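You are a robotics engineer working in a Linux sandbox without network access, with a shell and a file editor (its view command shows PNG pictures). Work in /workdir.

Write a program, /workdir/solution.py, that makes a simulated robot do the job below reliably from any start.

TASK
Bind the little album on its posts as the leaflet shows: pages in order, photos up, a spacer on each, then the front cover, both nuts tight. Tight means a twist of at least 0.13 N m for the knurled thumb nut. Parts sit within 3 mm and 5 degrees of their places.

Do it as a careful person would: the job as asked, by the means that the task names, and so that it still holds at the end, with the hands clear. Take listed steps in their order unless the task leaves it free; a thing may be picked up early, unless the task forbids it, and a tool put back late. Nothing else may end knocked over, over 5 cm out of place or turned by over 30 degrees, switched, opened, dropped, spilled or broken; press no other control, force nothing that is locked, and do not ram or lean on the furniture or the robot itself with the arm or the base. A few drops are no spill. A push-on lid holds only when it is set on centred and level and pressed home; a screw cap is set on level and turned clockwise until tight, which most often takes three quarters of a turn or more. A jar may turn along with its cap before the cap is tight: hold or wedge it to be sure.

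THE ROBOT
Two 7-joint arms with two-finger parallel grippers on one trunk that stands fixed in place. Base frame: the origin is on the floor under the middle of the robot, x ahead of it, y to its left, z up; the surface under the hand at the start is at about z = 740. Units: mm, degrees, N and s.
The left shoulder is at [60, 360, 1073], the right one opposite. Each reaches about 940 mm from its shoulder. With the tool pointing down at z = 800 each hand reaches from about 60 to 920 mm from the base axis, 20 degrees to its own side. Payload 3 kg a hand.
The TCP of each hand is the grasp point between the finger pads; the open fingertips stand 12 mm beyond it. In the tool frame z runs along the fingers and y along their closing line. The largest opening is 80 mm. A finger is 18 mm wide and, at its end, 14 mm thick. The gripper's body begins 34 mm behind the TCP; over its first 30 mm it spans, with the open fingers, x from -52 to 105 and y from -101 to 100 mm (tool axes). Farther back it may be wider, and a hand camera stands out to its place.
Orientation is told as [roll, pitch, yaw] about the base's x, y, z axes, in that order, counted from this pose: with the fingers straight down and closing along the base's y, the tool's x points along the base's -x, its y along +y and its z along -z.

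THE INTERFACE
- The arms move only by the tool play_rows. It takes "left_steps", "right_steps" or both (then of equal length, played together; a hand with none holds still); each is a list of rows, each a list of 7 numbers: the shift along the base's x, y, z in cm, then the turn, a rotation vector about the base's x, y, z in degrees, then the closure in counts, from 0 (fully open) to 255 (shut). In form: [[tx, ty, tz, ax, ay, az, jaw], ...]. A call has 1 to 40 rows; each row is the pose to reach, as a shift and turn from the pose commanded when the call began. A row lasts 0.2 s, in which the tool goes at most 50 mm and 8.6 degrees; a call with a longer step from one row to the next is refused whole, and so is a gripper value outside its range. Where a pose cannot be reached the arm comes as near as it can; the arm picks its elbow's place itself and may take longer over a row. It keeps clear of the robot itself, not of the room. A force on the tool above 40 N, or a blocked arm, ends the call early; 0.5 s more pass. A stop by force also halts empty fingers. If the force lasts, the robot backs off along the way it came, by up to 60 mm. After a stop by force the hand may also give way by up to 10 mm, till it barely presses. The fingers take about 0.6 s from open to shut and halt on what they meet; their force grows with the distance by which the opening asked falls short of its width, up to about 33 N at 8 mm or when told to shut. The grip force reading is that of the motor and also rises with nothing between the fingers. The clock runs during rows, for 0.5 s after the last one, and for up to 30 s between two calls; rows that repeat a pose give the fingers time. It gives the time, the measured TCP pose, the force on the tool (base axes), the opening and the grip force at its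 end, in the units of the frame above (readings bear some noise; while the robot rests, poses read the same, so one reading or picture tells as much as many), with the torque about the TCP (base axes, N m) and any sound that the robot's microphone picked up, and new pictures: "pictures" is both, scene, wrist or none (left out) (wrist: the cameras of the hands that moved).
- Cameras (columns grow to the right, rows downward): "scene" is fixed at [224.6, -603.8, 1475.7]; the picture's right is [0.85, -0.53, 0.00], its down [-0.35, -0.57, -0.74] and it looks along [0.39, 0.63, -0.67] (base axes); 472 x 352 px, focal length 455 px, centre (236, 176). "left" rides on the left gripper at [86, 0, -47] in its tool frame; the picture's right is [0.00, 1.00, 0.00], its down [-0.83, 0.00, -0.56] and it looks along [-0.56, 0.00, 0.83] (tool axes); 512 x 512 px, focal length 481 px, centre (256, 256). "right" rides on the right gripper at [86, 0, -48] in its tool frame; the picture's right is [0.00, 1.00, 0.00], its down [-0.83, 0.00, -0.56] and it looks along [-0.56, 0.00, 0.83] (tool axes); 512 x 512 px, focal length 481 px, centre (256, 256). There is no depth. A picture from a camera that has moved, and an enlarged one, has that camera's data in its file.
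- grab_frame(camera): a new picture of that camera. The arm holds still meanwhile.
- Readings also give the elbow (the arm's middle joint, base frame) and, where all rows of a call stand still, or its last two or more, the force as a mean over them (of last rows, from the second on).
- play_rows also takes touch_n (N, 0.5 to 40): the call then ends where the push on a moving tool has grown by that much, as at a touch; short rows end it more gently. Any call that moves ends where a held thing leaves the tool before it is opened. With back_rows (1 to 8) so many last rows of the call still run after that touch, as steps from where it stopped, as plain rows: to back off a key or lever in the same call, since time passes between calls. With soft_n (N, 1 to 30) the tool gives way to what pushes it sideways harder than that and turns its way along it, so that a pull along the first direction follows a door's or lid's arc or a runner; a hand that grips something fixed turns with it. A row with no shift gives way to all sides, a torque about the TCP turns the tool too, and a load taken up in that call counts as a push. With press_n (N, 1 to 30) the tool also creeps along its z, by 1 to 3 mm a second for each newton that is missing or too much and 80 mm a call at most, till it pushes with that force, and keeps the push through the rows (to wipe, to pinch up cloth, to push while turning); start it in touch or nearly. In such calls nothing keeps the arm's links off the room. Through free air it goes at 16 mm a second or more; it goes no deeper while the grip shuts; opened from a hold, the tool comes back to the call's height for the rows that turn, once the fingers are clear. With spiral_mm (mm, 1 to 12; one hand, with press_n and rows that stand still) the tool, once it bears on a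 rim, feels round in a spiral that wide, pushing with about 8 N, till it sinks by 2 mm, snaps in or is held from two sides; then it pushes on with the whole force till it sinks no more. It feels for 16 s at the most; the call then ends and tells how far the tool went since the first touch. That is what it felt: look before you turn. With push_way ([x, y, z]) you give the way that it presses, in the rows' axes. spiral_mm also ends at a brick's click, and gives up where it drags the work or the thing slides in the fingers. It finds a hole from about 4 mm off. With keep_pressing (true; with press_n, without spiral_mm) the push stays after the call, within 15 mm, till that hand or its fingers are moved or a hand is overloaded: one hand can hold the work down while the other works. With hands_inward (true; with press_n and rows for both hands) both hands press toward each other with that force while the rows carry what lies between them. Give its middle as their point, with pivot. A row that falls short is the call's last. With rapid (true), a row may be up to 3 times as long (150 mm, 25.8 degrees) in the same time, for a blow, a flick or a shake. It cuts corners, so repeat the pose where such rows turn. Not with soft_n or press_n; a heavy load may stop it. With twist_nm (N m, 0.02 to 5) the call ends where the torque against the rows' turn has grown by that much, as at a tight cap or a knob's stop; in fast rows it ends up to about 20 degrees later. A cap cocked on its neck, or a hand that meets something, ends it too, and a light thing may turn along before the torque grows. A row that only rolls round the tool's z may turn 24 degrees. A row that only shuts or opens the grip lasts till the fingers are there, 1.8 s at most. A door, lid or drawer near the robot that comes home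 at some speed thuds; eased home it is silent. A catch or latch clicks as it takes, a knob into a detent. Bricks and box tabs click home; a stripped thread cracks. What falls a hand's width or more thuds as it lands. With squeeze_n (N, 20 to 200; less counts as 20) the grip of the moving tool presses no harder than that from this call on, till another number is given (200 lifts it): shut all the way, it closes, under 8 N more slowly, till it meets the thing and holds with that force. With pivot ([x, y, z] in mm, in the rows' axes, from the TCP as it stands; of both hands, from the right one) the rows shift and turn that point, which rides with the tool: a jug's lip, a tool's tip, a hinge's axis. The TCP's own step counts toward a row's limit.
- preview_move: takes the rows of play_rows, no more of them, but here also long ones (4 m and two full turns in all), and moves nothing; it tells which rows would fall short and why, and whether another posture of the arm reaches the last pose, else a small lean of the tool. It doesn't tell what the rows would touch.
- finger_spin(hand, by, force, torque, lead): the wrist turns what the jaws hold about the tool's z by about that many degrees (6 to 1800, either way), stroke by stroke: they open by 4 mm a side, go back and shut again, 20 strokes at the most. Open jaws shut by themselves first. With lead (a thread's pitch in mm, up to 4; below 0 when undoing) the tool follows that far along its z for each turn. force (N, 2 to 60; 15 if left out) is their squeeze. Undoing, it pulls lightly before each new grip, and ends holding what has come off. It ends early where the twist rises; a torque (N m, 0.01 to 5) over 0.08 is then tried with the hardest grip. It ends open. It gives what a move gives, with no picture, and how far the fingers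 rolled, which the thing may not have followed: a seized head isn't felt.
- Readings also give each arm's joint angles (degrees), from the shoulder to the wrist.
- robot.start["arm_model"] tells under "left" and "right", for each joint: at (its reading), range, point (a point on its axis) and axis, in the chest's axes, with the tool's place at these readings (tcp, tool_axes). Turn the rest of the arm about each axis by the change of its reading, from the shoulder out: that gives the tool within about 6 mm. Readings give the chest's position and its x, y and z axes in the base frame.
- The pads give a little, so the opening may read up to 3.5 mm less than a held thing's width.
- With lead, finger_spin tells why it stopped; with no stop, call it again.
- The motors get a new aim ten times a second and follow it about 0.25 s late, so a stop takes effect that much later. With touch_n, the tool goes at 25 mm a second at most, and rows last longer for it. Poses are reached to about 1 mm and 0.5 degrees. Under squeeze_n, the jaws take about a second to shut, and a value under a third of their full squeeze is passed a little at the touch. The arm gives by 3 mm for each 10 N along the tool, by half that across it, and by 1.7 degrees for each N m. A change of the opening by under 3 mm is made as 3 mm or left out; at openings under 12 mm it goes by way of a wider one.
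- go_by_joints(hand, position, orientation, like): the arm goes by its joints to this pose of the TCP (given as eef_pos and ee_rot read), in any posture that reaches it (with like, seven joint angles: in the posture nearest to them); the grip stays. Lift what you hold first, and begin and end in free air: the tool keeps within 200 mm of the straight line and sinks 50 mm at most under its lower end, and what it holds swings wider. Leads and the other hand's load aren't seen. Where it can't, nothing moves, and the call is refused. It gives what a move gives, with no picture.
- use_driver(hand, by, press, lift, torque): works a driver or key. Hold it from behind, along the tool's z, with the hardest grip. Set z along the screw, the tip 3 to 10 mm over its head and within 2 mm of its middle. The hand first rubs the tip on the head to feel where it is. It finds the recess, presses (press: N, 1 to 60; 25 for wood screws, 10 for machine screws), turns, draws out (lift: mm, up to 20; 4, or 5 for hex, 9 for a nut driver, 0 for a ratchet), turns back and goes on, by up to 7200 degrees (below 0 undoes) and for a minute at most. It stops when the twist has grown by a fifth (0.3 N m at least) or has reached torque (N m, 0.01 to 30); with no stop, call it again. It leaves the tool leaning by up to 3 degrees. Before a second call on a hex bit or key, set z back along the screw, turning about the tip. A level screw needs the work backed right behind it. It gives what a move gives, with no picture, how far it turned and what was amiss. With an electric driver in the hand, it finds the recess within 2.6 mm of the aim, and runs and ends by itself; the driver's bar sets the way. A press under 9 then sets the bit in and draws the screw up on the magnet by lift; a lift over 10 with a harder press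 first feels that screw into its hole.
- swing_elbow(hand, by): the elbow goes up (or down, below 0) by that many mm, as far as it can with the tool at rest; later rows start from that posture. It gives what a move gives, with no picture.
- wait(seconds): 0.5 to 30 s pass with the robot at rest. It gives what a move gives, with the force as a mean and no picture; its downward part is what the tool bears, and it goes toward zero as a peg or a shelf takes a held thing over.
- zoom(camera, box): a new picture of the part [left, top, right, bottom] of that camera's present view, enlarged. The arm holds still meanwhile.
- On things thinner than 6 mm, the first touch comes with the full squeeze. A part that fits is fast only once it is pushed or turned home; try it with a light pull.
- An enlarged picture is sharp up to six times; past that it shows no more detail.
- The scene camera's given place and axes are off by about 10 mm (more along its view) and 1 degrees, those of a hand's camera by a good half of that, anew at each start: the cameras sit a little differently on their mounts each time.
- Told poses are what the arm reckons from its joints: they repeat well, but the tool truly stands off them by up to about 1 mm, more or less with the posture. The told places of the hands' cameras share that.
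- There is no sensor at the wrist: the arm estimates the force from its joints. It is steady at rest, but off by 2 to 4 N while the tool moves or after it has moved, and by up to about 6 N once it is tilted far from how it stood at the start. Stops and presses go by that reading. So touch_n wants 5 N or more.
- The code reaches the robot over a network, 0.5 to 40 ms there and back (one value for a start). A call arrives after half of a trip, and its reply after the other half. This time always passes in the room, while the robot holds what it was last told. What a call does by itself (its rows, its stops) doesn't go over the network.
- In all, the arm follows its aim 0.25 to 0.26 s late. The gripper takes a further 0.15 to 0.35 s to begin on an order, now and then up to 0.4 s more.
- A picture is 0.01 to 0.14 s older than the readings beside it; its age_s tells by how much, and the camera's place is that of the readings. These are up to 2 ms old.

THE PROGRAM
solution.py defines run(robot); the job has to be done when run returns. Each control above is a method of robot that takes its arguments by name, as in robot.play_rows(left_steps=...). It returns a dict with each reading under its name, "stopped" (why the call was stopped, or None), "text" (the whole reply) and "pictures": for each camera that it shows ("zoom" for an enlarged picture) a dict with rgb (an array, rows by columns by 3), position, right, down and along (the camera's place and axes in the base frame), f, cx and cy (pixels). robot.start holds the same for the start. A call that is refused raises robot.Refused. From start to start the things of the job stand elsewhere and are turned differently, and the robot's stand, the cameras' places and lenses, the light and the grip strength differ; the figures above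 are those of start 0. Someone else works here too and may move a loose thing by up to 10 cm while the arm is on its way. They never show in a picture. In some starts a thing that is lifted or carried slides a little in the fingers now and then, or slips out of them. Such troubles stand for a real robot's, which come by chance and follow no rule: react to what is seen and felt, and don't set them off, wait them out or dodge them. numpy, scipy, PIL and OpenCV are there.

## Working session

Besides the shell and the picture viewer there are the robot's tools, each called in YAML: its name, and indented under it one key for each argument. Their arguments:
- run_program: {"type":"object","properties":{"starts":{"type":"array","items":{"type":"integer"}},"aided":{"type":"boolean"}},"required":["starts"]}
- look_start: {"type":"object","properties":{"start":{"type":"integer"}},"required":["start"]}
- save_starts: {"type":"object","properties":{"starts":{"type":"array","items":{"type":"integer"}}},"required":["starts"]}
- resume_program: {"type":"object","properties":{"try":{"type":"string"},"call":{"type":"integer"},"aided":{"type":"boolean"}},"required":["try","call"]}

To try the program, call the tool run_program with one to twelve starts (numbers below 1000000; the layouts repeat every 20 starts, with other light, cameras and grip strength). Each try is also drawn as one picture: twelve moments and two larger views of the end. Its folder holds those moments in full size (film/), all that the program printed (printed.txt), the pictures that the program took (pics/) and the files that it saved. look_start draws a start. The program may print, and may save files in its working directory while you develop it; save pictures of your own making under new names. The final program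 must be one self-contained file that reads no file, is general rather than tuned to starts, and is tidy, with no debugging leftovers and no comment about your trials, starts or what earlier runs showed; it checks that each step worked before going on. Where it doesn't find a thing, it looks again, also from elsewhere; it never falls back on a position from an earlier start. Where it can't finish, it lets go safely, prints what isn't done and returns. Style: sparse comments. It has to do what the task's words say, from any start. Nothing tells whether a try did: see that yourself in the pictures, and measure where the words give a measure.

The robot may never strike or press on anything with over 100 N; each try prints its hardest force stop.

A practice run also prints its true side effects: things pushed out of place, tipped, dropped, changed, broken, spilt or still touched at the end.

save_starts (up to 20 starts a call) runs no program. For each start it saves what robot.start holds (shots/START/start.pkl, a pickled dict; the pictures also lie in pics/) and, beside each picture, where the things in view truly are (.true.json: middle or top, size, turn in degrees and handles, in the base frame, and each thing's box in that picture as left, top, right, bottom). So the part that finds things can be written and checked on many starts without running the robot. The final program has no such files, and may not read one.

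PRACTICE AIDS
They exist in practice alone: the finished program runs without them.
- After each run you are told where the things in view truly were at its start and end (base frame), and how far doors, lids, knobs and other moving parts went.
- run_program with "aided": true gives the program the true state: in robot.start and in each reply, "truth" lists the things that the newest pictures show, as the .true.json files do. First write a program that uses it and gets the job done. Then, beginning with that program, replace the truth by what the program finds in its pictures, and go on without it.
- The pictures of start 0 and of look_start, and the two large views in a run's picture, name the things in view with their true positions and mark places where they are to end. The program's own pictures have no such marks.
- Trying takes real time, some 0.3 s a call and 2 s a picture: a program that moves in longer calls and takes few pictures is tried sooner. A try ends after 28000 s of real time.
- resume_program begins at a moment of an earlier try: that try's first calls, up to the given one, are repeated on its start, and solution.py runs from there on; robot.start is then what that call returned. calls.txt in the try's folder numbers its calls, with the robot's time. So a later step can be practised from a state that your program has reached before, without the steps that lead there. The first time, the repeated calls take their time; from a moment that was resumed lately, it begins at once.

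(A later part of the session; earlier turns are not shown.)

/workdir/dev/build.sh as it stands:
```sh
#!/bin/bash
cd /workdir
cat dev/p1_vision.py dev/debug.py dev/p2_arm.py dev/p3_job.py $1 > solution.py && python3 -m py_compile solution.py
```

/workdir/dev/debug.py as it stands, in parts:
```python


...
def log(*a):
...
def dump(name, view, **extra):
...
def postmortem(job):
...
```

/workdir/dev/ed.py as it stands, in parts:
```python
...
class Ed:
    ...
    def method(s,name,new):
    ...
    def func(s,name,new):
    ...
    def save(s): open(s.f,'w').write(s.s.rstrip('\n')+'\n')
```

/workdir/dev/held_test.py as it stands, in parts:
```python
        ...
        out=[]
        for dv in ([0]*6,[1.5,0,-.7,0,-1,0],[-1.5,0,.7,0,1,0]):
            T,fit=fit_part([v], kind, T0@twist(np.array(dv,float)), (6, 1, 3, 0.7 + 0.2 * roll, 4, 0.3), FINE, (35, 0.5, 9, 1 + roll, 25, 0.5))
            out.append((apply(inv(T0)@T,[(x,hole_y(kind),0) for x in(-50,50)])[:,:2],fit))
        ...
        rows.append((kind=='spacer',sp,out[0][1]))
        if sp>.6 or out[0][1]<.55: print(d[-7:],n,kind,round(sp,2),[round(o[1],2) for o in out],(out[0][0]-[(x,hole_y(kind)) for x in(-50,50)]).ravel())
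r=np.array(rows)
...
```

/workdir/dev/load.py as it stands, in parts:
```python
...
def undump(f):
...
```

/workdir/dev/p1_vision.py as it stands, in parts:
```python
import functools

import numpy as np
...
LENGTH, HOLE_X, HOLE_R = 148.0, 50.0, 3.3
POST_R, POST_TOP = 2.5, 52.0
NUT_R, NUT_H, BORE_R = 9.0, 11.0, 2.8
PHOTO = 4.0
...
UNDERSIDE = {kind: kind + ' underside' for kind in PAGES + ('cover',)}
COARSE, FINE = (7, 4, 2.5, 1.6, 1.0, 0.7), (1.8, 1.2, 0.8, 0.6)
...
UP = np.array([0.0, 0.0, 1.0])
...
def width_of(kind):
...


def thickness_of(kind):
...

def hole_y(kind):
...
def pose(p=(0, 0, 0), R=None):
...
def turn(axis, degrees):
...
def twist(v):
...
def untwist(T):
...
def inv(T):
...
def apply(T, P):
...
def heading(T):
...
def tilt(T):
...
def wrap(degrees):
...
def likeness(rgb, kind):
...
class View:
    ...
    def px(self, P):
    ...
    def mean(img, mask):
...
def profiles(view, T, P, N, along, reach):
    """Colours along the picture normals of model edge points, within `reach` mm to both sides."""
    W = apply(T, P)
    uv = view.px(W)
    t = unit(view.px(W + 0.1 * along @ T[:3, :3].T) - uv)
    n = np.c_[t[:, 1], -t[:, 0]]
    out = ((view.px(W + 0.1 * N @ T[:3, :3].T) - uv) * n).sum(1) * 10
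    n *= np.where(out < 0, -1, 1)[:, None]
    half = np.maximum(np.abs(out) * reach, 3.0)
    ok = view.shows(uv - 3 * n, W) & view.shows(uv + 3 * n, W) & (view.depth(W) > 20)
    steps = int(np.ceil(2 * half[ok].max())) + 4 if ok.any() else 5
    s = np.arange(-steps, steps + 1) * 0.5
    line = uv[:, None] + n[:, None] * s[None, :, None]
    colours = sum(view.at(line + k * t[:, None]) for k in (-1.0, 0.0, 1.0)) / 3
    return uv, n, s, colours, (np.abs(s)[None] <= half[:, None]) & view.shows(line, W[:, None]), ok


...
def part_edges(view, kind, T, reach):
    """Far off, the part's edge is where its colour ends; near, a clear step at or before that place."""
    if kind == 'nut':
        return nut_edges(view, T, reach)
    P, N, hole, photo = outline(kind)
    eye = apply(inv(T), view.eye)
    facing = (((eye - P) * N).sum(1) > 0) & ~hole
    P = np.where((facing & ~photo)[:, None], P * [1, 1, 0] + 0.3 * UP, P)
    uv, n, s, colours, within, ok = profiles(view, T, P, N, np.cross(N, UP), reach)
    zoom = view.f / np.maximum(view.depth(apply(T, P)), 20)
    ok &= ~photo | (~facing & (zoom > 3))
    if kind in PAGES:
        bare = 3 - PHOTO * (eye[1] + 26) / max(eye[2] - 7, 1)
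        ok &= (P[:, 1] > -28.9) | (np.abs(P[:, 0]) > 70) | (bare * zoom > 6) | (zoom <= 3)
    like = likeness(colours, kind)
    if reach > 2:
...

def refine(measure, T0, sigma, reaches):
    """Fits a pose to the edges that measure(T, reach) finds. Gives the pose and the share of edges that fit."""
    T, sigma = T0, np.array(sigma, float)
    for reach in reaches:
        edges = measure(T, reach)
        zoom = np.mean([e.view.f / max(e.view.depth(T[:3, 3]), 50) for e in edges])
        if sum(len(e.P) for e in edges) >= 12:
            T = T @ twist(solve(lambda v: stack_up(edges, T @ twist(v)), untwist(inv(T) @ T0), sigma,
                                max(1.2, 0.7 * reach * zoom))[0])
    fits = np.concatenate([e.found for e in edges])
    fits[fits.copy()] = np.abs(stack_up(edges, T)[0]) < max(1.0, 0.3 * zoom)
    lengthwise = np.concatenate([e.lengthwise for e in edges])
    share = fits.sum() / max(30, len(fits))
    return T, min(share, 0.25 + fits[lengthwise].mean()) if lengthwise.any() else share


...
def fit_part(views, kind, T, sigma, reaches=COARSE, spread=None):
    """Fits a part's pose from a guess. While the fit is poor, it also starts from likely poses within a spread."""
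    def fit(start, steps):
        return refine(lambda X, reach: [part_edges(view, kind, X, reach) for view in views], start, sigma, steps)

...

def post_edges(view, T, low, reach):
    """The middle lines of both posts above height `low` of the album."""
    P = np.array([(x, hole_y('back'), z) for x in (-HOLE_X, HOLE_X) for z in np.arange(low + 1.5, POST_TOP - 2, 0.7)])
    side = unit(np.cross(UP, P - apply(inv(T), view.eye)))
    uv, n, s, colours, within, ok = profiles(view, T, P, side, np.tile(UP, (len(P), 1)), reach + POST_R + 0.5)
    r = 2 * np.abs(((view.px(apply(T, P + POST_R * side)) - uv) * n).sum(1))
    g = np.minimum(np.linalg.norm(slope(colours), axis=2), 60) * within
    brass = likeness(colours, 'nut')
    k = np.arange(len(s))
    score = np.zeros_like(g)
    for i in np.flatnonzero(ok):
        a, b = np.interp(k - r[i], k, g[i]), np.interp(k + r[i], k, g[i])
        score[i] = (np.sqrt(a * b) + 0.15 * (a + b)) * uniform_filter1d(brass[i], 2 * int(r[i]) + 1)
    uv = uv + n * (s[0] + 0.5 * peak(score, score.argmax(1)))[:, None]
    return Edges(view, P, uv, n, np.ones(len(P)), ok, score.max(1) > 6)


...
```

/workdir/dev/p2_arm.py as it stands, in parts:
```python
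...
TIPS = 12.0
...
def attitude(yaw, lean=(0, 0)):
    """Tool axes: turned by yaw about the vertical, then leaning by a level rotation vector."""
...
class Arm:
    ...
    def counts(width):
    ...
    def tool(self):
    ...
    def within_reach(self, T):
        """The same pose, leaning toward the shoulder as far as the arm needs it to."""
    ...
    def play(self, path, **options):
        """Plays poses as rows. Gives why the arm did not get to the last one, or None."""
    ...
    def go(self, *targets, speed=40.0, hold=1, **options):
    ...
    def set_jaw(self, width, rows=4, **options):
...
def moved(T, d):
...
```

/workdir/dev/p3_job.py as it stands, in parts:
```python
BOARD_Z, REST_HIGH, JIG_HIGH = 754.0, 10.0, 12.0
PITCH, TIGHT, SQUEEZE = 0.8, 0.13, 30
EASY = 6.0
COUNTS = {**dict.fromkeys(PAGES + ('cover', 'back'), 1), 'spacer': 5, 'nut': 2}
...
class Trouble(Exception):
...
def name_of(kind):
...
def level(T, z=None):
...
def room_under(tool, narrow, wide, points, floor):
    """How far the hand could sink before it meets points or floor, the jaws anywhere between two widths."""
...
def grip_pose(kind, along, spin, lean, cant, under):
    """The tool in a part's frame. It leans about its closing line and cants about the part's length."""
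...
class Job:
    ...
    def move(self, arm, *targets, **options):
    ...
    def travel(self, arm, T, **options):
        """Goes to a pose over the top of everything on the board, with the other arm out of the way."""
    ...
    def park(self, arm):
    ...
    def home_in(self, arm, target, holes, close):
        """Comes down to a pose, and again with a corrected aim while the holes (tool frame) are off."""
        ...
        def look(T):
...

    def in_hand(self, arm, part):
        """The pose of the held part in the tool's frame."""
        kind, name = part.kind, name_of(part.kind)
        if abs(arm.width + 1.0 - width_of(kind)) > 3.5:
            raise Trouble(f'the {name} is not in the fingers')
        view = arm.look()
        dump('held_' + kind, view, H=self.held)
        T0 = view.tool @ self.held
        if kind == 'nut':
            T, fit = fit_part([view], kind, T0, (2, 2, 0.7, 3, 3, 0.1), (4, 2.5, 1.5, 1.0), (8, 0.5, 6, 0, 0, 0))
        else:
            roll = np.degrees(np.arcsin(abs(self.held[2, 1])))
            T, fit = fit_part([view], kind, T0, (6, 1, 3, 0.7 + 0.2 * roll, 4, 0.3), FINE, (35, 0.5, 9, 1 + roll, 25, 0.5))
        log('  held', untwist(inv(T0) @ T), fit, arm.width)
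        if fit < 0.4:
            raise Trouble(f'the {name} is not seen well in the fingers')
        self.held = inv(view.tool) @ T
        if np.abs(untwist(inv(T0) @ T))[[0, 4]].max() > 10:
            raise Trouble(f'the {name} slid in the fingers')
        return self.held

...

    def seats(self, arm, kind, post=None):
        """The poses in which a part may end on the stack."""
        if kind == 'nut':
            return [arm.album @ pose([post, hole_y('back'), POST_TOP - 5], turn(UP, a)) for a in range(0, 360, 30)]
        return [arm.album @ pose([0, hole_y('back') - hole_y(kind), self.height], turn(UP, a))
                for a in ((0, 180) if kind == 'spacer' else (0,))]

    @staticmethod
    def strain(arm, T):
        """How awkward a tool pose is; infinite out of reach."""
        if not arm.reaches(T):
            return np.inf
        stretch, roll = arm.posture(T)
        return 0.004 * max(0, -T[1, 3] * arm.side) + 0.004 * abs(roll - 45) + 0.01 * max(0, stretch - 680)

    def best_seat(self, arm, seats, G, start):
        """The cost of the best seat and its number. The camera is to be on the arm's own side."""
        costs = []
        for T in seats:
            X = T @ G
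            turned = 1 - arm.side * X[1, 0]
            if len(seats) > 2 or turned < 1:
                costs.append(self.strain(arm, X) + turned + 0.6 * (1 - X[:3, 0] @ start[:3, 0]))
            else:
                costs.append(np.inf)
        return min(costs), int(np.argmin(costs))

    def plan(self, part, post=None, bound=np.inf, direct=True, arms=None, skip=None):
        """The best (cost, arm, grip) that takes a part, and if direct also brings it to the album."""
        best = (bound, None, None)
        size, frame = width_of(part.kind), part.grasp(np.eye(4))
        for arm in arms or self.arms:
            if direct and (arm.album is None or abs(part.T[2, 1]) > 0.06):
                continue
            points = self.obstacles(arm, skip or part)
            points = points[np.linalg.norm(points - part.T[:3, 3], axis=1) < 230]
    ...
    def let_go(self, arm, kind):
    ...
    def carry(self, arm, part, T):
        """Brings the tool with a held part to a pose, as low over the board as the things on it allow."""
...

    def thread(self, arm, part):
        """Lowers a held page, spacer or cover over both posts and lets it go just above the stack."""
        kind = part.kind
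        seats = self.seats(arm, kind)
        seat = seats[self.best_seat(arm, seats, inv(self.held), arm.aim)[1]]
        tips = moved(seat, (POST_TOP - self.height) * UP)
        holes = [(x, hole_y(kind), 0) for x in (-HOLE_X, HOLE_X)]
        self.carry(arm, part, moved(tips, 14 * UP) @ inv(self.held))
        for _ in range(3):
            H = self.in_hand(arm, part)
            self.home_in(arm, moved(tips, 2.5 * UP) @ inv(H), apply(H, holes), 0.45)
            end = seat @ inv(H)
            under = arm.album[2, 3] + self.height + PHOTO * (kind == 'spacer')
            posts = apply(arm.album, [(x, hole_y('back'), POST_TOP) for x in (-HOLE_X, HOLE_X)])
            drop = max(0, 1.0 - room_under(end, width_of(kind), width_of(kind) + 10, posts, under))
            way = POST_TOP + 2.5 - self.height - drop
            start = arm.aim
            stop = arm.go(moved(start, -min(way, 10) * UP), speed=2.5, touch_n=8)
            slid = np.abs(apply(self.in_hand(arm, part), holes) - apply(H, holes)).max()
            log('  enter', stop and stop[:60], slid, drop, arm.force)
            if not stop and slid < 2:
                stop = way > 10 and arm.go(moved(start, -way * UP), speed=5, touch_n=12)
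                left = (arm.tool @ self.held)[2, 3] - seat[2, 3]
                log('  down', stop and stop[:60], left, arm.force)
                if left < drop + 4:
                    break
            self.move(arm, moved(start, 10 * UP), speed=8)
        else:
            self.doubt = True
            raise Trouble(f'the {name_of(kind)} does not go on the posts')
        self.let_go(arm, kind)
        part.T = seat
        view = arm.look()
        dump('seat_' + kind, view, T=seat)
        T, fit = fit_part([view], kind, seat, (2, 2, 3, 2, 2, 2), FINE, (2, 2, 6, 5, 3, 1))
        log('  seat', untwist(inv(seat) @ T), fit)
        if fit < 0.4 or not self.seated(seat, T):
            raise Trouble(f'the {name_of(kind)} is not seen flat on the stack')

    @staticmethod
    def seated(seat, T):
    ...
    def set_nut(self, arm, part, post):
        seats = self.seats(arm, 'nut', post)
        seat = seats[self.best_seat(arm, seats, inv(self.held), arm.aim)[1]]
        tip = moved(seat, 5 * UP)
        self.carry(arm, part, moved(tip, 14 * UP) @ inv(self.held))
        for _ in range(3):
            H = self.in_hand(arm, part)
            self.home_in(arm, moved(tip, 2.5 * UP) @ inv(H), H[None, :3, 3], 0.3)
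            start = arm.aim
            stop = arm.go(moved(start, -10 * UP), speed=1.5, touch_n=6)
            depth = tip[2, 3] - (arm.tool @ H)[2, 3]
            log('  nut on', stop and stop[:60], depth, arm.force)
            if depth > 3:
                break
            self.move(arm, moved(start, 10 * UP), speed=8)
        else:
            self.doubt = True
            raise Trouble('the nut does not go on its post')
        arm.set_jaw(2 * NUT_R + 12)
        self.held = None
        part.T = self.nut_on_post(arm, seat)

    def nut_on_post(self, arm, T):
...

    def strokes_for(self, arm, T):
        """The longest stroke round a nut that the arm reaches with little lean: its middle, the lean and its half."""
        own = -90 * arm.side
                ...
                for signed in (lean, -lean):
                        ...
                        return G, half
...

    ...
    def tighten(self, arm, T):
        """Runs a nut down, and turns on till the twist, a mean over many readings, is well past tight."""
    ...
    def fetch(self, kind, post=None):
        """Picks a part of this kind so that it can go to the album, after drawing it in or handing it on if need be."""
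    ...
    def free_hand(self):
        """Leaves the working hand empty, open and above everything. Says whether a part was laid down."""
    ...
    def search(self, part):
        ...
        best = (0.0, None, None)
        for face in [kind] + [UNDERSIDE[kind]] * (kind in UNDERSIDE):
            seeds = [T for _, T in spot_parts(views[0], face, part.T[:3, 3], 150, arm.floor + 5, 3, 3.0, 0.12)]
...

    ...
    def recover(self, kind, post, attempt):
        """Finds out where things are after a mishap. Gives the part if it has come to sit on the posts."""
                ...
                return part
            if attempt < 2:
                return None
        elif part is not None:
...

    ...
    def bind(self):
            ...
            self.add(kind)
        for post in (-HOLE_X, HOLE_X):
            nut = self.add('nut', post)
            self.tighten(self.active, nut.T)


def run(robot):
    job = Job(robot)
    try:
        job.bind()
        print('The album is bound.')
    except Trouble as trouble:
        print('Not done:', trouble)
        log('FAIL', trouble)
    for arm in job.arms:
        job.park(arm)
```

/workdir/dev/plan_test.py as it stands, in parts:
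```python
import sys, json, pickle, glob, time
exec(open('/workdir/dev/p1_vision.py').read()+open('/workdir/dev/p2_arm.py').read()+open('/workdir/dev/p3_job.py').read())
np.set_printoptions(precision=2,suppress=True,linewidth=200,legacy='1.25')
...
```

View /tmp/m.png

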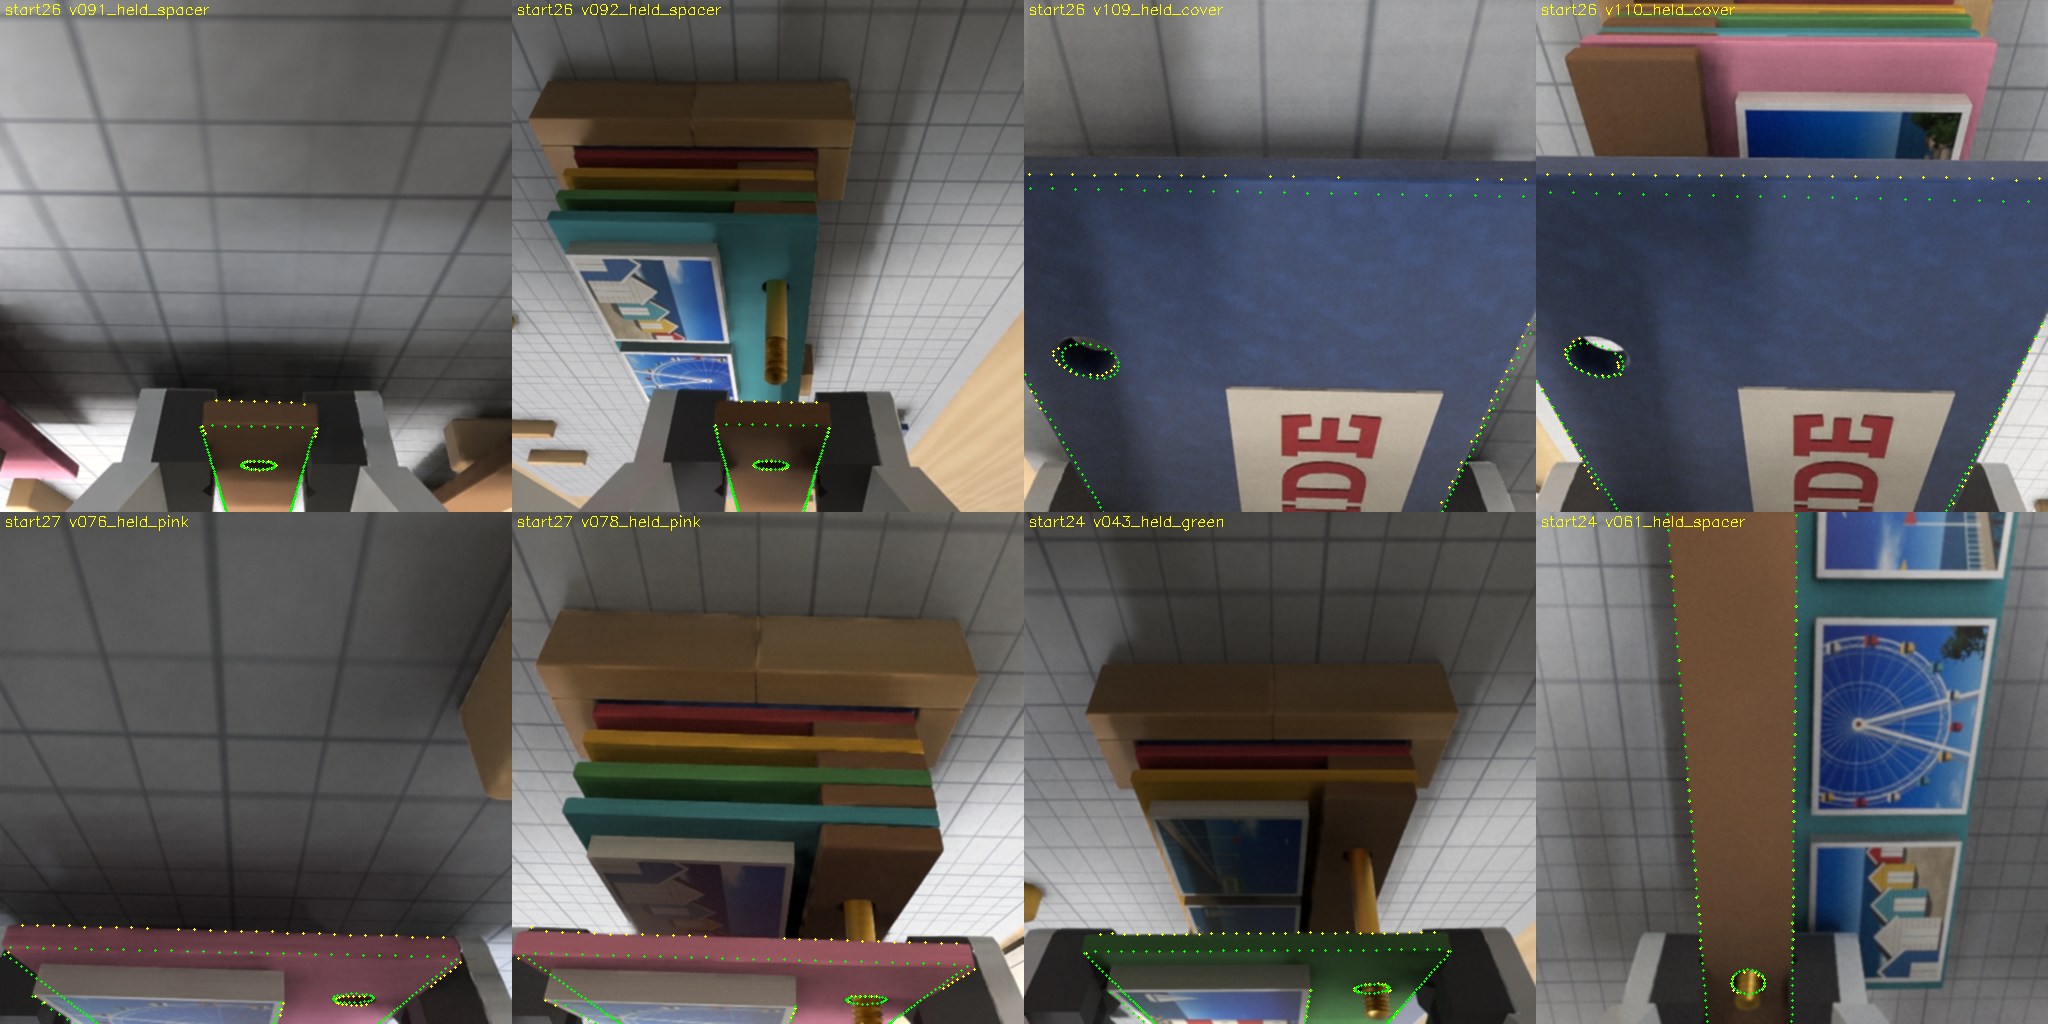

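```bash
cd /workdir; python3 - <<'E'
import sys; sys.path.insert(0,'dev'); from ed import Ed
e=Ed('p1_vision.py')
e.sub("""    half = np.maximum(np.abs(out) * reach, 3.0)
""","""    rise = ((view.px(W + 0.1 * T[:3, 2]) - uv) * n).sum(1) * 10
    half = np.maximum(np.hypot(out * reach, rise * 0.7 * min(reach, 2)), 3.0)
""")
e.sub('''def post_edges(''','''def fit_held(view, kind, H):
    """Fits a part in the fingers. It is taken to have slid along its length only where the picture clearly says so."""
    T = view.tool @ H
    if kind == 'nut':
        sigma, reaches, spread = np.array([0.6, 0.6, 2, 3, 3, 0.1]), (4, 2.5, 1.5, 1.0), (8, 8, 6, 0, 0, 0)
    else:
        roll = np.degrees(np.arcsin(abs(H[2, 1])))
        sigma, reaches, spread = np.array([0.5, 1, 3, 0.7 + 0.2 * roll, 4, 0.3]), (1.8,) + FINE, (35, 0.5, 9, 1 + roll, 25, 0.5)
    still = fit_part([view], kind, T, sigma, reaches)
    slid = fit_part([view], kind, T, sigma + [5, 0, 0, 0, 0, 0], reaches, spread)
    return slid if slid[1] > still[1] + 0.1 else still


def post_edges(''')
e.save()
s=open('dev/held_test.py').read()
s=s.replace("fit_part([v], kind, T0@twist(np.array(dv,float)), (6, 1, 3, 0.7 + 0.2 * roll, 4, 0.3), FINE, (35, 0.5, 9, 1 + roll, 25, 0.5))","fit_held(v,kind,H@twist(np.array(dv,float)))").replace("[1.5,0,-.7,0,-1,0],[-1.5,0,.7,0,1,0]","[.5,0,-.7,0,-1,0],[-.5,0,.7,0,1,0]").replace("[round(o[1],2) for o in out]","np.array([o[1] for o in out])").replace("if sp>.6 or out[0][1]<.55","if sp>.8 or out[0][1]<.55 or np.abs(out[0][0]-[(x,hole_y(kind)) for x in(-50,50)]).max()>1.1")
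open('dev/held_test.py','w').write(s)
E
time python3 dev/held_test.py runs/017_start2[1467]
```

```text
start21 64 spacer 0.07 [0.95 0.97 0.95] [0.09 0.63 0.08 1.44]
start24 35 spacer 0.09 [1. 1. 1.] [-0.05  1.05 -0.05  1.27]
start26 25 spacer 0.66 [0.83 0.83 0.86] [-2.04 -0.54 -2.04 -0.37]
start26 29 spacer 0.22 [0.85 0.85 0.91] [-0.14  1.38 -0.14  1.09]
start26 35 yellow 0.06 [0.99 0.99 0.98] [-0.18 -0.81 -0.19 -1.31]
start26 42 spacer 0.61 [0.7  0.65 0.64] [ 2.83  0.45  2.8  -0.29]
start26 43 spacer 0.01 [0.78 0.78 0.79] [ 2.79 -0.25  2.77 -0.45]
start26 44 spacer 0.65 [0.7  0.75 0.76] [ 3.67 -0.31  3.63 -0.46]
start26 45 spacer 0.03 [0.79 0.81 0.79] [ 3.35 -0.44  3.32 -0.52]
start26 46 spacer 0.04 [0.71 0.73 0.7 ] [ 3.44 -0.37  3.41 -0.46]
start26 47 spacer 0.02 [0.73 0.73 0.75] [ 3.87 -0.28  3.87 -0.39]
start26 91 spacer 0.99 [0.97 1.   0.53] [-0.05  0.3  -0.06  0.19]
start26 109 cover 0.12 [0.37 0.41 0.43] [-0.03  0.6  -0.03  0.88]
start27 77 pink 1.04 [0.86 0.81 0.89] [-0.52  0.01 -0.61 -0.05]
start27 78 pink 3.21 [0.79 0.67 0.78] [-2.72 -0.24 -2.73 -0.29]
page 81 spread [0.04 0.14 3.21] fit [0.37 0.75 0.87]
spacer 81 spread [0.09 0.39 0.99] fit [0.68 0.75 0.92]
real	0m36.765s
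user	0m41.547s
sys	0m0.750s
```

```bash
cd /workdir; python3 - <<'E'
exec(open('/workdir/dev/load.py').read())
for f in ('runs/017_start26/v109_held_cover.pkl','runs/017_start26/v110_held_cover.pkl'):
    v,ex=undump(f)
    for col in (100,400):
        print([(r,*v.img[r,col].round().astype(int).tolist(),round(float(likeness(v.img[r,col][None],'cover')[0]),1)) for r in range(148,190,4)])
for f in sorted(glob.glob('runs/017_start2*/v*_cover.pkl')): print(f,end=' ')
E
grep -A9 "^cover" runs/017_start2[1467]/log.txt | cut -c1-130
```

```text
[(148, 55, 54, 53, 0.0), (152, 60, 59, 58, 0.0), (156, 57, 57, 59, 0.0), (160, 59, 61, 73, 0.1), (164, 56, 59, 70, 0.2), (168, 55, 58, 68, 0.2), (172, 59, 61, 74, 0.2), (176, 39, 49, 67, 1.0), (180, 43, 53, 76, 1.0), (184, 48, 55, 77, 1.0), (188, 48, 56, 77, 1.0)]
[(148, 68, 67, 68, 0.0), (152, 65, 66, 66, 0.0), (156, 65, 65, 65, 0.0), (160, 68, 68, 78, 0.0), (164, 63, 67, 81, 0.3), (168, 64, 67, 82, 0.3), (172, 62, 66, 81, 0.4), (176, 60, 66, 81, 0.5), (180, 53, 67, 100, 1.0), (184, 66, 83, 124, 1.0), (188, 66, 81, 121, 1.0)]
[(148, 80, 58, 43, 0.0), (152, 78, 57, 42, 0.0), (156, 77, 67, 64, 0.0), (160, 81, 84, 99, 0.2), (164, 81, 84, 100, 0.2), (168, 79, 82, 98, 0.2), (172, 74, 78, 94, 0.3), (176, 47, 57, 83, 1.0), (180, 48, 58, 82, 1.0), (184, 43, 51, 70, 1.0), (188, 46, 53, 72, 1.0)]
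[(148, 39, 36, 28, 0.0), (152, 76, 67, 57, 0.0), (156, 75, 66, 57, 0.0), (160, 95, 95, 106, 0.0), (164, 84, 90, 110, 0.4), (168, 83, 89, 110, 0.4), (172, 83, 90, 109, 0.5), (176, 82, 87, 110, 0.5), (180, 59, 74, 112, 1.0), (184, 63, 81, 120, 1.0), (188, 61, 77, 115, 1.0)]
runs/017_start21/v088_loc_cover.pkl runs/017_start21/v089_loc_cover.pkl runs/017_start21/v090_held_cover.pkl runs/017_start21/v091_held_cover.pkl runs/017_start21/v092_held_cover.pkl runs/017_start21/v093_seat_cover.pkl runs/017_start24/v079_loc_cover.pkl runs/017_start24/v080_loc_cover.pkl runs/017_start24/v081_held_cover.pkl runs/017_start24/v082_held_cover.pkl runs/017_start24/v083_loc_cover.pkl runs/017_start24/v084_loc_cover.pkl runs/017_start24/v085_held_cover.pkl runs/017_start24/v086_held_cover.pkl runs/017_start24/v087_held_cover.pkl runs/017_start24/v088_seat_cover.pkl runs/017_start26/v107_loc_cover.pkl runs/017_start26/v108_loc_cover.pkl runs/017_start26/v109_held_cover.pkl runs/017_start26/v110_held_cover.pkl runs/017_start26/v111_held_cover.pkl runs/017_start26/v112_held_cover.pkl runs/017_start26/v113_held_cover.pkl runs/017_start26/v114_seat_cover.pkl runs/017_start27/v090_loc_cover.pkl runs/017_start27/v091_loc_cover.pkl runs/017_start27/v092_held_cover.pkl runs/017_start27/v093_held_cover.pkl runs/017_start27/v094_held_cover.pkl runs/017_start27/v095_seat_cover.pkl runs/017_start21/log.txt:cover right  2.52 [ 0.  -0.1  4. ] [ 0.    0.04 -1.  ] t 492.7
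runs/017_start21/log.txt-[88]  loc cover [ 854.72 -379.96  766.68] -89.73 0.25 0.97
runs/017_start21/log.txt-[89]  loc cover [ 854.88 -379.65  766.72] -89.76 1.22 0.86
runs/017_start21/log.txt-[90]  held [-0.31  0.35 -0.29 -0.02 -0.58 -0.06] 0.8 57.1
runs/017_start21/log.txt-[91]  held [-0.01 -0.1  -2.58 -3.65  0.26  0.41] 0.84 56.8
runs/017_start21/log.txt-  home 1 0.29
runs/017_start21/log.txt-[92]  held [ 0.24  0.26  0.36 -1.35  0.13 -0.06] 0.68 56.8
runs/017_start21/log.txt-  enter None 0.3 11.05 [-0.8 -0.4  1.3]
runs/017_start21/log.txt-  down False 11.56 [-0.8 -0.4  1.3]
runs/017_start21/log.txt-[93]  seat [ 0.68 -0.38  3.15  4.81  0.09 -0.17] 0.92
--
runs/017_start24/log.txt:cover right relay [ 694.85 -380.7 ] 4.8 [0. 0. 4.] [ 0.  0. -1.] t 463.5
runs/017_start24/log.txt-[79]  loc cover [ 805.17 -380.66  764.25] -89.83 0.47 0.99
runs/017_start24/log.txt-[80]  loc cover [ 805.06 -381.03  764.35] -89.88 1.81 0.88
runs/017_start24/log.txt-[81]  held [-0.3   1.06 -0.97 -0.77  1.43  0.46] 0.7 56.6
runs/017_start24/log.txt-[82]  held [ 0.06  0.01  0.72 -0.14 -0.8  -0.06] 0.73 56.6
runs/017_start24/log.txt:cover right  1.03 [0. 0. 4.] [ 0.  0. -1.] t 485.7
runs/017_start24/log.txt-[83]  loc cover [ 694.88 -379.79  764.13] -89.96 0.31 0.99
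runs/017_start24/log.txt-[84]  loc cover [ 694.83 -379.48  764.85] -89.96 1.59 0.85
runs/017_start24/log.txt-[85]  held [ 0.17 -0.09 -0.63 -0.62 -1.07 -0.03] 0.74 56.6
runs/017_start24/log.txt-[86]  held [-0.13 -0.14  0.73 -0.49  0.71  0.15] 0.71 56.6
runs/017_start24/log.txt-  home 0 0.45
runs/017_start24/log.txt-[87]  held [ 0.22 -0.11 -0.7  -0.26 -0.88  0.21] 0.74 56.6
runs/017_start24/log.txt-  enter None 1.55 10.08 [-0.2  1.   1.4]
runs/017_start24/log.txt-  down False 9.39 [-0.2  1.   1.4]
runs/017_start24/log.txt-[88]  seat [ 0.32  0.57 -0.37  0.64  0.14 -0.05] 0.88
--
runs/017_start26/log.txt:cover right  3.46 [ 0.24 -0.1   3.99] [-0.1   0.04 -0.99] t 536.2
runs/017_start26/log.txt-[107]  loc cover [ 855.23 -229.9   764.13] -90.27 0.65 1.0
runs/017_start26/log.txt-[108]  loc cover [ 855.4  -229.64  764.12] -90.36 1.62 0.59
runs/017_start26/log.txt-[109]  held [ 0.21  0.69 -1.35 -0.46 -1.67  0.16] 0.45 56.8
runs/017_start26/log.txt-[110]  held [ 0.04 -0.03  0.58 -0.43  0.51  0.07] 0.66 56.8
runs/017_start26/log.txt-  home 2 0.39
runs/017_start26/log.txt-[111]  held [ 0.89 -0.75  1.48  1.53  2.17  0.05] 0.68 56.8
runs/017_start26/log.txt-  enter None 4.03 11.49 [ 1.5  0.  -0.6]
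runs/017_start26/log.txt-[112]  held [-0.88  0.5  -1.83 -0.88  0.48  0.06] 0.77 56.8
runs/017_start26/log.txt-  home 2 0.37
--
runs/017_start27/log.txt:cover right  3.58 [ 0.   -0.19  6.  ] [ 0.    0.04 -1.  ] t 533.2
runs/017_start27/log.txt-[90]  loc cover [ 854.33 -279.62  763.83] -90.08 0.28 0.99
runs/017_start27/log.txt-[91]  loc cover [ 854.31 -280.36  764.31] -90.09 0.38 0.86
runs/017_start27/log.txt-[92]  held [-0.69 -0.47  0.29 -0.66  0.2  -0.06] 0.77 57.0
runs/017_start27/log.txt-[93]  held [-0.04  0.23 -1.8  -0.11  0.17 -0.04] 0.74 57.0
runs/017_start27/log.txt-  home 4 0.57
runs/017_start27/log.txt-[94]  held [ 0.01 -0.01 -0.08  0.2  -0.09 -0.08] 0.72 57.0
runs/017_start27/log.txt-  enter None 0.09 8.04 [0.6 0.3 0. ]
runs/017_start27/log.txt-  down False 7.86 [0.6 0.3 0. ]
runs/017_start27/log.txt-[95]  seat [-0.19 -0.3  -0.45  0.68  0.24  0.1 ] 0.89
```

```bash
cd /workdir; python3 - <<'E'
import sys; sys.path.insert(0,'dev'); from ed import Ed
e=Ed('p1_vision.py')
e.sub("""    facing = (((eye - P) * N).sum(1) > 0) & ~hole
""","""    # the colour of pages and spacers goes on down their sides; that of the covers doesn't
    facing = (((eye - P) * N).sum(1) > 0) & ~hole & (kind.split()[0] not in ('cover', 'back'))
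""")
e.save()
E
python3 - <<'E'
exec(open('/workdir/dev/load.py').read())
for d in sorted(glob.glob('runs/017_start2*')):
  T=None
  for f in sorted(glob.glob(d+'/v*_cover.pkl')):
    v,ex=undump(f)
    if 'loc' in f:
        T,fit=fit_part([v],'cover',ex['T'],(8,8,5,3,3,8),COARSE,(35,35,8,0,0,25)); H=None
        print(f[-26:],T[:3,3],round(heading(T),2),round(tilt(T),2),round(fit,2))
    elif 'held' in f:
        if H is None: H=inv(v.tool)@level(T) if False else inv(v.tool)@pose(T[:3,3],turn(UP,heading(T)))
        X,fit=fit_held(v,'cover',H); print(f[-27:],untwist(inv(v.tool@H)@X),round(fit,2)); H=inv(v.tool)@X
    else:
        X,fit=fit_part([v],'cover',ex['T'],(2,2,3,2,2,2),FINE,(2,2,6,5,3,1)); print(f[-27:],untwist(inv(ex['T'])@X),round(fit,2))
E
```

```text
start21/v088_loc_cover.pkl [ 854.7  -380.23  766.74] -89.72 0.53 0.96
start21/v089_loc_cover.pkl [ 854.66 -380.19  766.52] -89.77 0.67 0.87
start21/v090_held_cover.pkl [-0.31  0.64  0.02  0.34 -0.31 -0.06] 0.74
start21/v091_held_cover.pkl [ 0.17 -0.18 -3.07 -2.02  0.04  0.17] 0.88
start21/v092_held_cover.pkl [ 0.04  0.02  0.27 -0.9   0.11  0.14] 0.92
start21/v093_seat_cover.pkl [ 1.02 -0.41  3.27  5.04  0.18 -0.16] 0.93
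start24/v079_loc_cover.pkl [ 805.15 -380.25  764.45] -89.83 0.93 0.93
start24/v080_loc_cover.pkl [ 804.86 -380.14  764.58] -89.88 0.2 0.95
start24/v081_held_cover.pkl [ 0.12  0.62  0.62  0.5  -0.42  0.09] 0.94
start24/v082_held_cover.pkl [ 0.16  0.06 -0.23  0.29 -0.1  -0.02] 0.95
start24/v083_loc_cover.pkl [ 694.85 -380.18  764.23] -89.95 0.67 0.93
start24/v084_loc_cover.pkl [ 694.58 -380.12  764.61] -89.96 0.49 0.91
start24/v085_held_cover.pkl [-0.01  0.1   0.22 -0.35  0.22 -0.05] 0.7
start24/v086_held_cover.pkl [ 0.03 -0.09  0.02  0.13  0.1   0.01] 0.89
start24/v087_held_cover.pkl [ 0.02 -0.08 -0.    0.12 -0.08  0.11] 0.94
start24/v088_seat_cover.pkl [ 0.6   0.55 -0.29  0.75  0.26 -0.03] 0.92
start26/v107_loc_cover.pkl [ 855.23 -229.86  764.07] -90.26 0.65 1.0
start26/v108_loc_cover.pkl [ 855.   -230.44  764.08] -90.33 0.42 0.64
start26/v109_held_cover.pkl [ 0.15  0.85 -0.11  0.86  0.21 -0.25] 0.54
start26/v110_held_cover.pkl [ 0.13  0.17  0.14 -0.12  0.08 -0.33] 0.58
start26/v111_held_cover.pkl [ 0.33 -0.26 -0.01  0.68 -0.02  0.06] 0.69
start26/v112_held_cover.pkl [-0.11 -0.01 -0.56  0.38  2.41 -0.01] 0.8
start26/v113_held_cover.pkl [-0.21 -0.23 -0.01  0.37 -0.04  0.19] 0.62
start26/v114_seat_cover.pkl [ 0.5   0.8   1.83  5.    0.71 -0.39] 0.91
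start27/v090_loc_cover.pkl [ 854.33 -279.61  763.82] -90.09 0.26 0.99
start27/v091_loc_cover.pkl [ 854.3  -280.36  764.31] -90.09 0.38 0.86
start27/v092_held_cover.pkl [-0.08 -0.27  0.03 -0.14 -0.08 -0.13] 0.65
start27/v093_held_cover.pkl [-0.08  0.16 -1.77  0.29  0.28 -0.1 ] 0.89
start27/v094_held_cover.pkl [ 0.01  0.06 -0.03 -0.26 -0.08  0.01] 0.83
start27/v095_seat_cover.pkl [-0.21 -0.31 -0.48  0.66  0.24  0.1 ] 0.91
```

```bash
cd /workdir; python3 - <<'E'
exec(open('/workdir/dev/load.py').read())
ims=[]
for f in sorted(glob.glob('runs/017_start21/v10[1-4]*.pkl'))+['runs/017_start21/v098_loc_nut.pkl']:
    v,ex=undump(f)
    P=[717,-92,759] if '098' not in f else [666,-122,759]
    u=v.px(P).astype(int); im=np.pad(np.clip(v.img,0,255).astype(np.uint8),((100,100),(100,100),(0,0)))
    u=np.clip(u,-40,550)
    ims.append(cv2.resize(im[u[1]+50:u[1]+150,u[0]+50:u[0]+150],None,fx=3,fy=3,interpolation=cv2.INTER_CUBIC))
Image.fromarray(np.hstack(ims)).save('/tmp/m.png')
E
grep -c . runs/017_start21/calls.txt; tail -16 runs/017_start21/calls.txt
```

```text
349
334 544.4 s grab_frame
335 546.6 s play_rows
336 548.5 s play_rows
337 548.5 s grab_frame
338 549.5 s play_rows
339 551.7 s play_rows
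340 553.2 s wait
341 553.2 s grab_frame
342 555.0 s play_rows
343 556.7 s play_rows
344 559.0 s play_rows
345 559.1 s grab_frame
346 562.0 s play_rows
347 562.0 s grab_frame
348 566.4 s play_rows
349 566.4 s grab_frame
```

View /tmp/m.png

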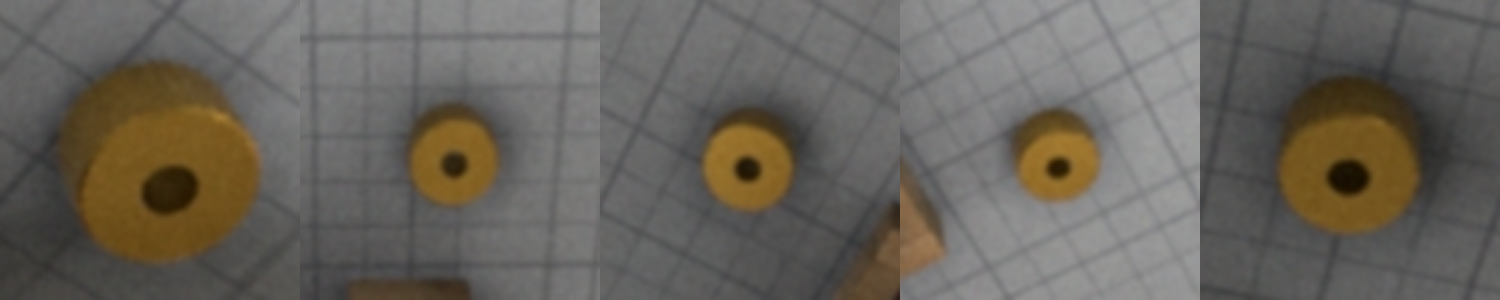

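```bash
cd /workdir; python3 - <<'E'
import sys; sys.path.insert(0,'dev'); from ed import Ed
e=Ed('p1_vision.py')
e.sub("if sum(len(e.P) for e in edges) >= 12:","if sum(len(e.P) for e in edges) >= 8:")
e.sub("def refine(measure, T0, sigma, reaches):","def refine(measure, T0, sigma, reaches, least=30):")
e.sub("max(30, len(fits))","max(least, len(fits))")
e.sub("""for view in views], start, sigma, steps)""","""for view in views], start, sigma, steps,
                      15 if kind == 'nut' else 30)""")
e.save()
e=Ed('p3_job.py')
e.sub("PITCH, TIGHT, SQUEEZE = 0.8, 0.13, 30","PITCH, TIGHT = 0.8, 0.13")
e.method('in_hand','''    def in_hand(self, arm, part):
        """The pose of the held part in the tool's frame."""
        kind, name = part.kind, name_of(part.kind)
        if abs(arm.width + 1.0 - width_of(kind)) > 3.5:
            raise Trouble(f'the {name} is not in the fingers')
        view = arm.look()
        dump('held_' + kind, view, H=self.held)
        T, fit = fit_held(view, kind, self.held)
        slide = untwist(inv(view.tool @ self.held) @ T)
        log('  held', slide, fit, arm.width)
        if fit > 0.35:
            self.held = inv(view.tool) @ T
            if np.abs(slide)[[0, 4]].max() > 10:
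                raise Trouble(f'the {name} slid in the fingers')
        elif kind != 'nut':
            raise Trouble(f'the {name} is not seen well in the fingers')
        return self.held
''')
e.method('thread','''    def thread(self, arm, part):
        """Lowers a held page, spacer or cover over both posts and lets it go just above the stack."""
        kind = part.kind
        seats = self.seats(arm, kind)
        seat = seats[self.best_seat(arm, seats, inv(self.held), arm.aim)[1]]
        tips = moved(seat, (POST_TOP - self.height) * UP)
        holes = [(x, hole_y(kind), 0) for x in (-HOLE_X, HOLE_X)]
        self.carry(arm, part, moved(tips, 14 * UP) @ inv(self.held))
        for aside in (0, 0, 1.5, -1.5):
            H = self.in_hand(arm, part)
            self.home_in(arm, tips @ pose([aside, 0, 2.5]) @ inv(H), apply(H, holes), 0.45)
            under = arm.album[2, 3] + self.height + PHOTO * (kind == 'spacer')
            drop = max(0, 1.0 - room_under(seat @ inv(H), width_of(kind), width_of(kind) + 10, self.post_tips(arm), under))
            way = POST_TOP + 2.5 - self.height - drop
            start = arm.aim
            stop = arm.go(moved(start, -min(way, 10) * UP), speed=2.5, touch_n=8)
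            slid = np.abs(apply(self.in_hand(arm, part), holes) - apply(H, holes)).max()
            log('  enter', stop and stop[:60], slid, drop, arm.force)
            if not stop and slid < 2:
                stop = way > 10 and arm.go(moved(start, -way * UP), speed=5, touch_n=12)
                left = (arm.tool @ self.held)[2, 3] - seat[2, 3]
                log('  down', stop and stop[:60], left, arm.force)
                if left < drop + 4:
                    break
            self.move(arm, moved(start, 10 * UP), speed=8)
        else:
            self.doubt = True
            raise Trouble(f'the {name_of(kind)} does not go on the posts')
        part.T = seat
        self.let_go(arm, kind)

    @staticmethod
    def post_tips(arm):
        return apply(arm.album, [(x, hole_y('back'), POST_TOP) for x in (-HOLE_X, HOLE_X)])

    def settle(self, part):
        """Checks that a part lies flat on the stack. One that hangs on the posts is pushed down at its higher end."""
        kind = part.kind
        arm = self.active if self.active.album is not None else next(arm for arm in self.arms if arm.album is not None)
        seat = max(self.seats(arm, kind), key=lambda T: T[:3, 0] @ part.T[:3, 0])
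        R = attitude(heading(seat) + 90 + 90 * arm.side * np.sign(seat[1, 0]))
        above = arm.within_reach(pose(apply(seat, [0, 0, 90]), R))
        for pushes in range(4):
            if pushes or arm is not self.active or np.linalg.norm((arm.aim - above)[:3, 3]) > 80:
                arm.jaw = arm.counts(80)
                self.travel(arm, above)
            view = arm.look()
            dump('seat_' + kind, view, T=seat)
            T, fit = max((fit_part([view], kind, X, (2, 2, 3, 2, 2, 2), FINE, (2, 2, 8, 8, 6, 1)) for X in (seat, part.T)),
                         key=lambda found: found[1])
            off = untwist(inv(seat) @ T)
            log('  seat', off, fit)
            if fit < 0.4 or np.abs(off[[0, 1, 5]]).max() > 3:
                break
            part.T = T
            if off[2] < 3.5 + pushes and np.abs(off[3:]).max() < 3 + pushes:
                return
            spot = apply(T, [np.clip(1000 * T[2, 0], -30, 30), hole_y(kind), thickness_of(kind)])
            R = arm.within_reach(pose(spot, R)).copy()[:3, :3]
            touch = pose(spot - TIPS * R[:, 2], R)
            depth = room_under(touch, 0, 0, self.post_tips(arm), seat[2, 3] + thickness_of(kind) - 1.5)
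            arm.set_jaw(0)
            self.move(arm, moved(touch, 40 * UP), moved(touch, 8 * UP), speed=20)
            arm.go(moved(touch, -depth * UP), speed=2, touch_n=7)
            self.move(arm, moved(touch, 60 * UP), speed=20)
        raise Trouble(f'the {name_of(kind)} is not seen flat on the stack')
''')
e.sub('''    @staticmethod
    def seated(seat, T):
        off = np.abs(untwist(inv(seat) @ T))
        return off[:2].max() < 2.5 and off[2] < 3 and off[3:].max() < 4

''','')
e.sub("arm.within_reach(pose(spot, R)).copy()[:3, :3]","arm.within_reach(pose(spot, R))[:3, :3]")
e.sub('''        arm.set_jaw(2 * NUT_R + 12)
        self.held = None
        part.T = self.nut_on_post(arm, seat)
''','''        part.T = arm.tool @ self.held
        arm.set_jaw(2 * NUT_R + 12)
        self.held = None
''')
e.method('nut_on_post','''    def nut_on_post(self, arm, T, hand):
        """Looks at a nut on its post from just above it. `hand` is the tool's pose in the nut's frame."""
        self.travel(arm, moved(T @ hand, 30 * UP), speed=25)
        view = arm.look()
        dump('nutpost', view, T=T)
        found, fit = fit_part([view], 'nut', T, (0.5, 0.5, 4, 0.5, 0.5, 0.1), (5, 3, 1.5, 1.0), (1, 1, 6, 0, 0, 0))
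        log('  nut at', apply(inv(arm.album), found[:3, 3]), fit)
        if fit < 0.5 or np.linalg.norm((found - T)[:2, 3]) > 3:
            raise Trouble('the nut is not on its post')
        T = pose(found[:3, 3])
        self.move(arm, T @ hand, speed=8)
        return T
''')
e.method('strokes_for','''    def turner(self, post):
        """The arm that turns the nut on a post with the least lean, its grip in mid-stroke, and half the stroke."""
        arms = sorted((arm for arm in self.arms if arm.album is not None), key=lambda arm: arm is not self.active)
        for lean, half in ((0, 60), (0, 45), (3, 45), (6, 45), (9, 40), (12, 40), (15, 30), (18, 30), (24, 20)):
            for arm in arms:
                p = apply(arm.album, [post, hole_y('back'), self.height])
                for yaw in sorted(range(-180, 180, 10), key=lambda yaw: abs(wrap(yaw + 27 * arm.side))):
                    for G in (grip_pose('nut', 0, yaw, signed, 0, -3.5) for signed in (lean, -lean)):
                        if all(arm.reaches(pose(p, turn(UP, a)) @ G, 3) for a in np.linspace(-half, half, 7)):
                            return arm, G, half
        raise Trouble('the nut is out of reach')
''')
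e.method('stroke','''    @staticmethod
    def stroke(arm, T, G, half, squeeze, feel=False):
        """Goes back round a nut, grips it unless squeeze is None, and turns clockwise. Feeling, it gives the twists."""
        def arc(start, step):
            return [T @ pose(R=turn(UP, a)) @ G for a in np.linspace(start, -start, int(2 * half / step) + 2)[1:]]

        stop = arm.play(arc(-half, 8) + arc(-half, 8)[-1:])
        if squeeze and not stop:
            stop = arm.set_jaw(0, 3, squeeze_n=squeeze)
            if abs(arm.width + 1.5 - 2 * NUT_R) > 3:
                raise Trouble('the nut is not in the fingers')
        twists = []
        for rows in [[X] for X in arc(half, 3)] if feel else [arc(half, 8) + arc(half, 8)[-1:]]:
            stop = stop or arm.play([moved(X, -0.3 * UP) for X in rows])
            twists.append(arm.reply[arm.hand + '_torque'][2])
        log('    stroke', squeeze, np.mean(twists), np.convolve(twists, np.ones(8) / 8, 'valid').max(), arm.force, arm.reply[arm.hand + '_grip_force'], stop) if feel else 0
        stop = stop or arm.set_jaw(2 * NUT_R + 12, 2)
        if stop:
            raise Trouble(f'the {arm.hand} arm stopped: {stop[:110]}')
        return np.array(twists)
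''')
e.method('tighten','''    def tighten(self, nut, post):
        """Runs a nut down with a light grip, then turns on till the twist has been well past tight in two strokes."""
        arm, G, half = self.turner(post)
        log('  strokes', arm.hand, half, G[:3, 0], G[:3, 2])
        advance, end = PITCH * half / 180, pose(R=turn(UP, -half)) @ G
        T = pose(np.r_[apply(arm.album, [post, hole_y('back'), 0])[:2], nut.T[2, 3]])
        arm.jaw = arm.counts(2 * NUT_R + 12)
        last = np.inf
        while True:
            nut.T = T = self.nut_on_post(arm, T, end)
            gap = T[2, 3] - arm.album[2, 3] - self.height - 0.4
            if gap < 0.8 or gap > last - 0.5:
                break
            last = gap
            for _ in range(int(min(gap, 3) / advance) + 1):
                self.stroke(arm, T, G, half, 25)
                T = moved(T, -advance * UP)
        if gap > 3:
            raise Trouble('the nut does not run down its post')
        # single readings are noisy, so means of eight are set against those of the empty hand
        idle = self.stroke(arm, T, G, half, None, feel=True)
        passes = 0
        for _ in range(int(3 / advance)):
            twists = self.stroke(arm, T, G, half, 40, feel=True) - idle.mean()
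            passes += np.convolve(twists, np.ones(8) / 8, 'valid').max() > TIGHT + 2 * idle.std() / np.sqrt(8)
            if passes == 2:
                return self.let_go(arm, 'nut')
        raise Trouble('the nut does not get tight')
''')
e.sub("for face in [kind] + [UNDERSIDE[kind]] * (kind in UNDERSIDE):","for face in (kind, UNDERSIDE[kind]) if kind in UNDERSIDE else (kind,):")
e.sub("""            if attempt < 2:
                return None""","""            if attempt < 3:
                return None""")
e.method('add','''    def bring(self, kind, post):
        self.target = None
        arm, part = self.fetch(kind, post)
        if kind == 'nut':
            self.set_nut(arm, part, post)
        else:
            self.thread(arm, part)
        return part

    def add(self, kind, post=None):
        """Puts the next part on the posts, and tries again after a mishap."""
        for attempt in range(10):
            try:
                part = attempt and self.recover(kind, post, attempt) or self.bring(kind, post)
                if kind == 'nut':
                    self.tighten(part, post)
                else:
                    self.settle(part)
                break
            except Trouble as trouble:
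                print(f'Trying again: {trouble}.')
                log('TROUBLE', trouble)
                postmortem(self)
        else:
            raise Trouble(f'the {name_of(kind)} could not be put on')
        self.parts.remove(part)
        self.stack.append(kind)
        self.height += thickness_of(kind) * (kind != 'nut')
        self.target = None
        return part
''')
e.sub('''        for post in (-HOLE_X, HOLE_X):
            nut = self.add('nut', post)
            self.tighten(self.active, nut.T)
''','''        first = self.add('nut', -HOLE_X)
        self.add('nut', HOLE_X)
        self.tighten(first, -HOLE_X)
''')
e.func('run','''def run(robot):
    job = Job(robot)
    try:
        job.bind()
        print('The album is bound.')
    except (Trouble, robot.Refused) as trouble:
        missing = [name_of(kind) for kind in COUNTS for _ in range(COUNTS[kind] - job.stack.count(kind))]
        print(f'Not done: {trouble}. Still to go on: {", ".join(missing) or "nothing"}.')
        log('FAIL', trouble)
        if job.active:
            job.free_hand()
    for arm in job.arms:
        with contextlib.suppress(Trouble):
            job.park(arm)
''')
e.save()
e=Ed('p1_vision.py'); e.sub("import functools\n","import contextlib\nimport functools\n"); e.save()
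E
dev/build.sh
```

```text
(no output)
```

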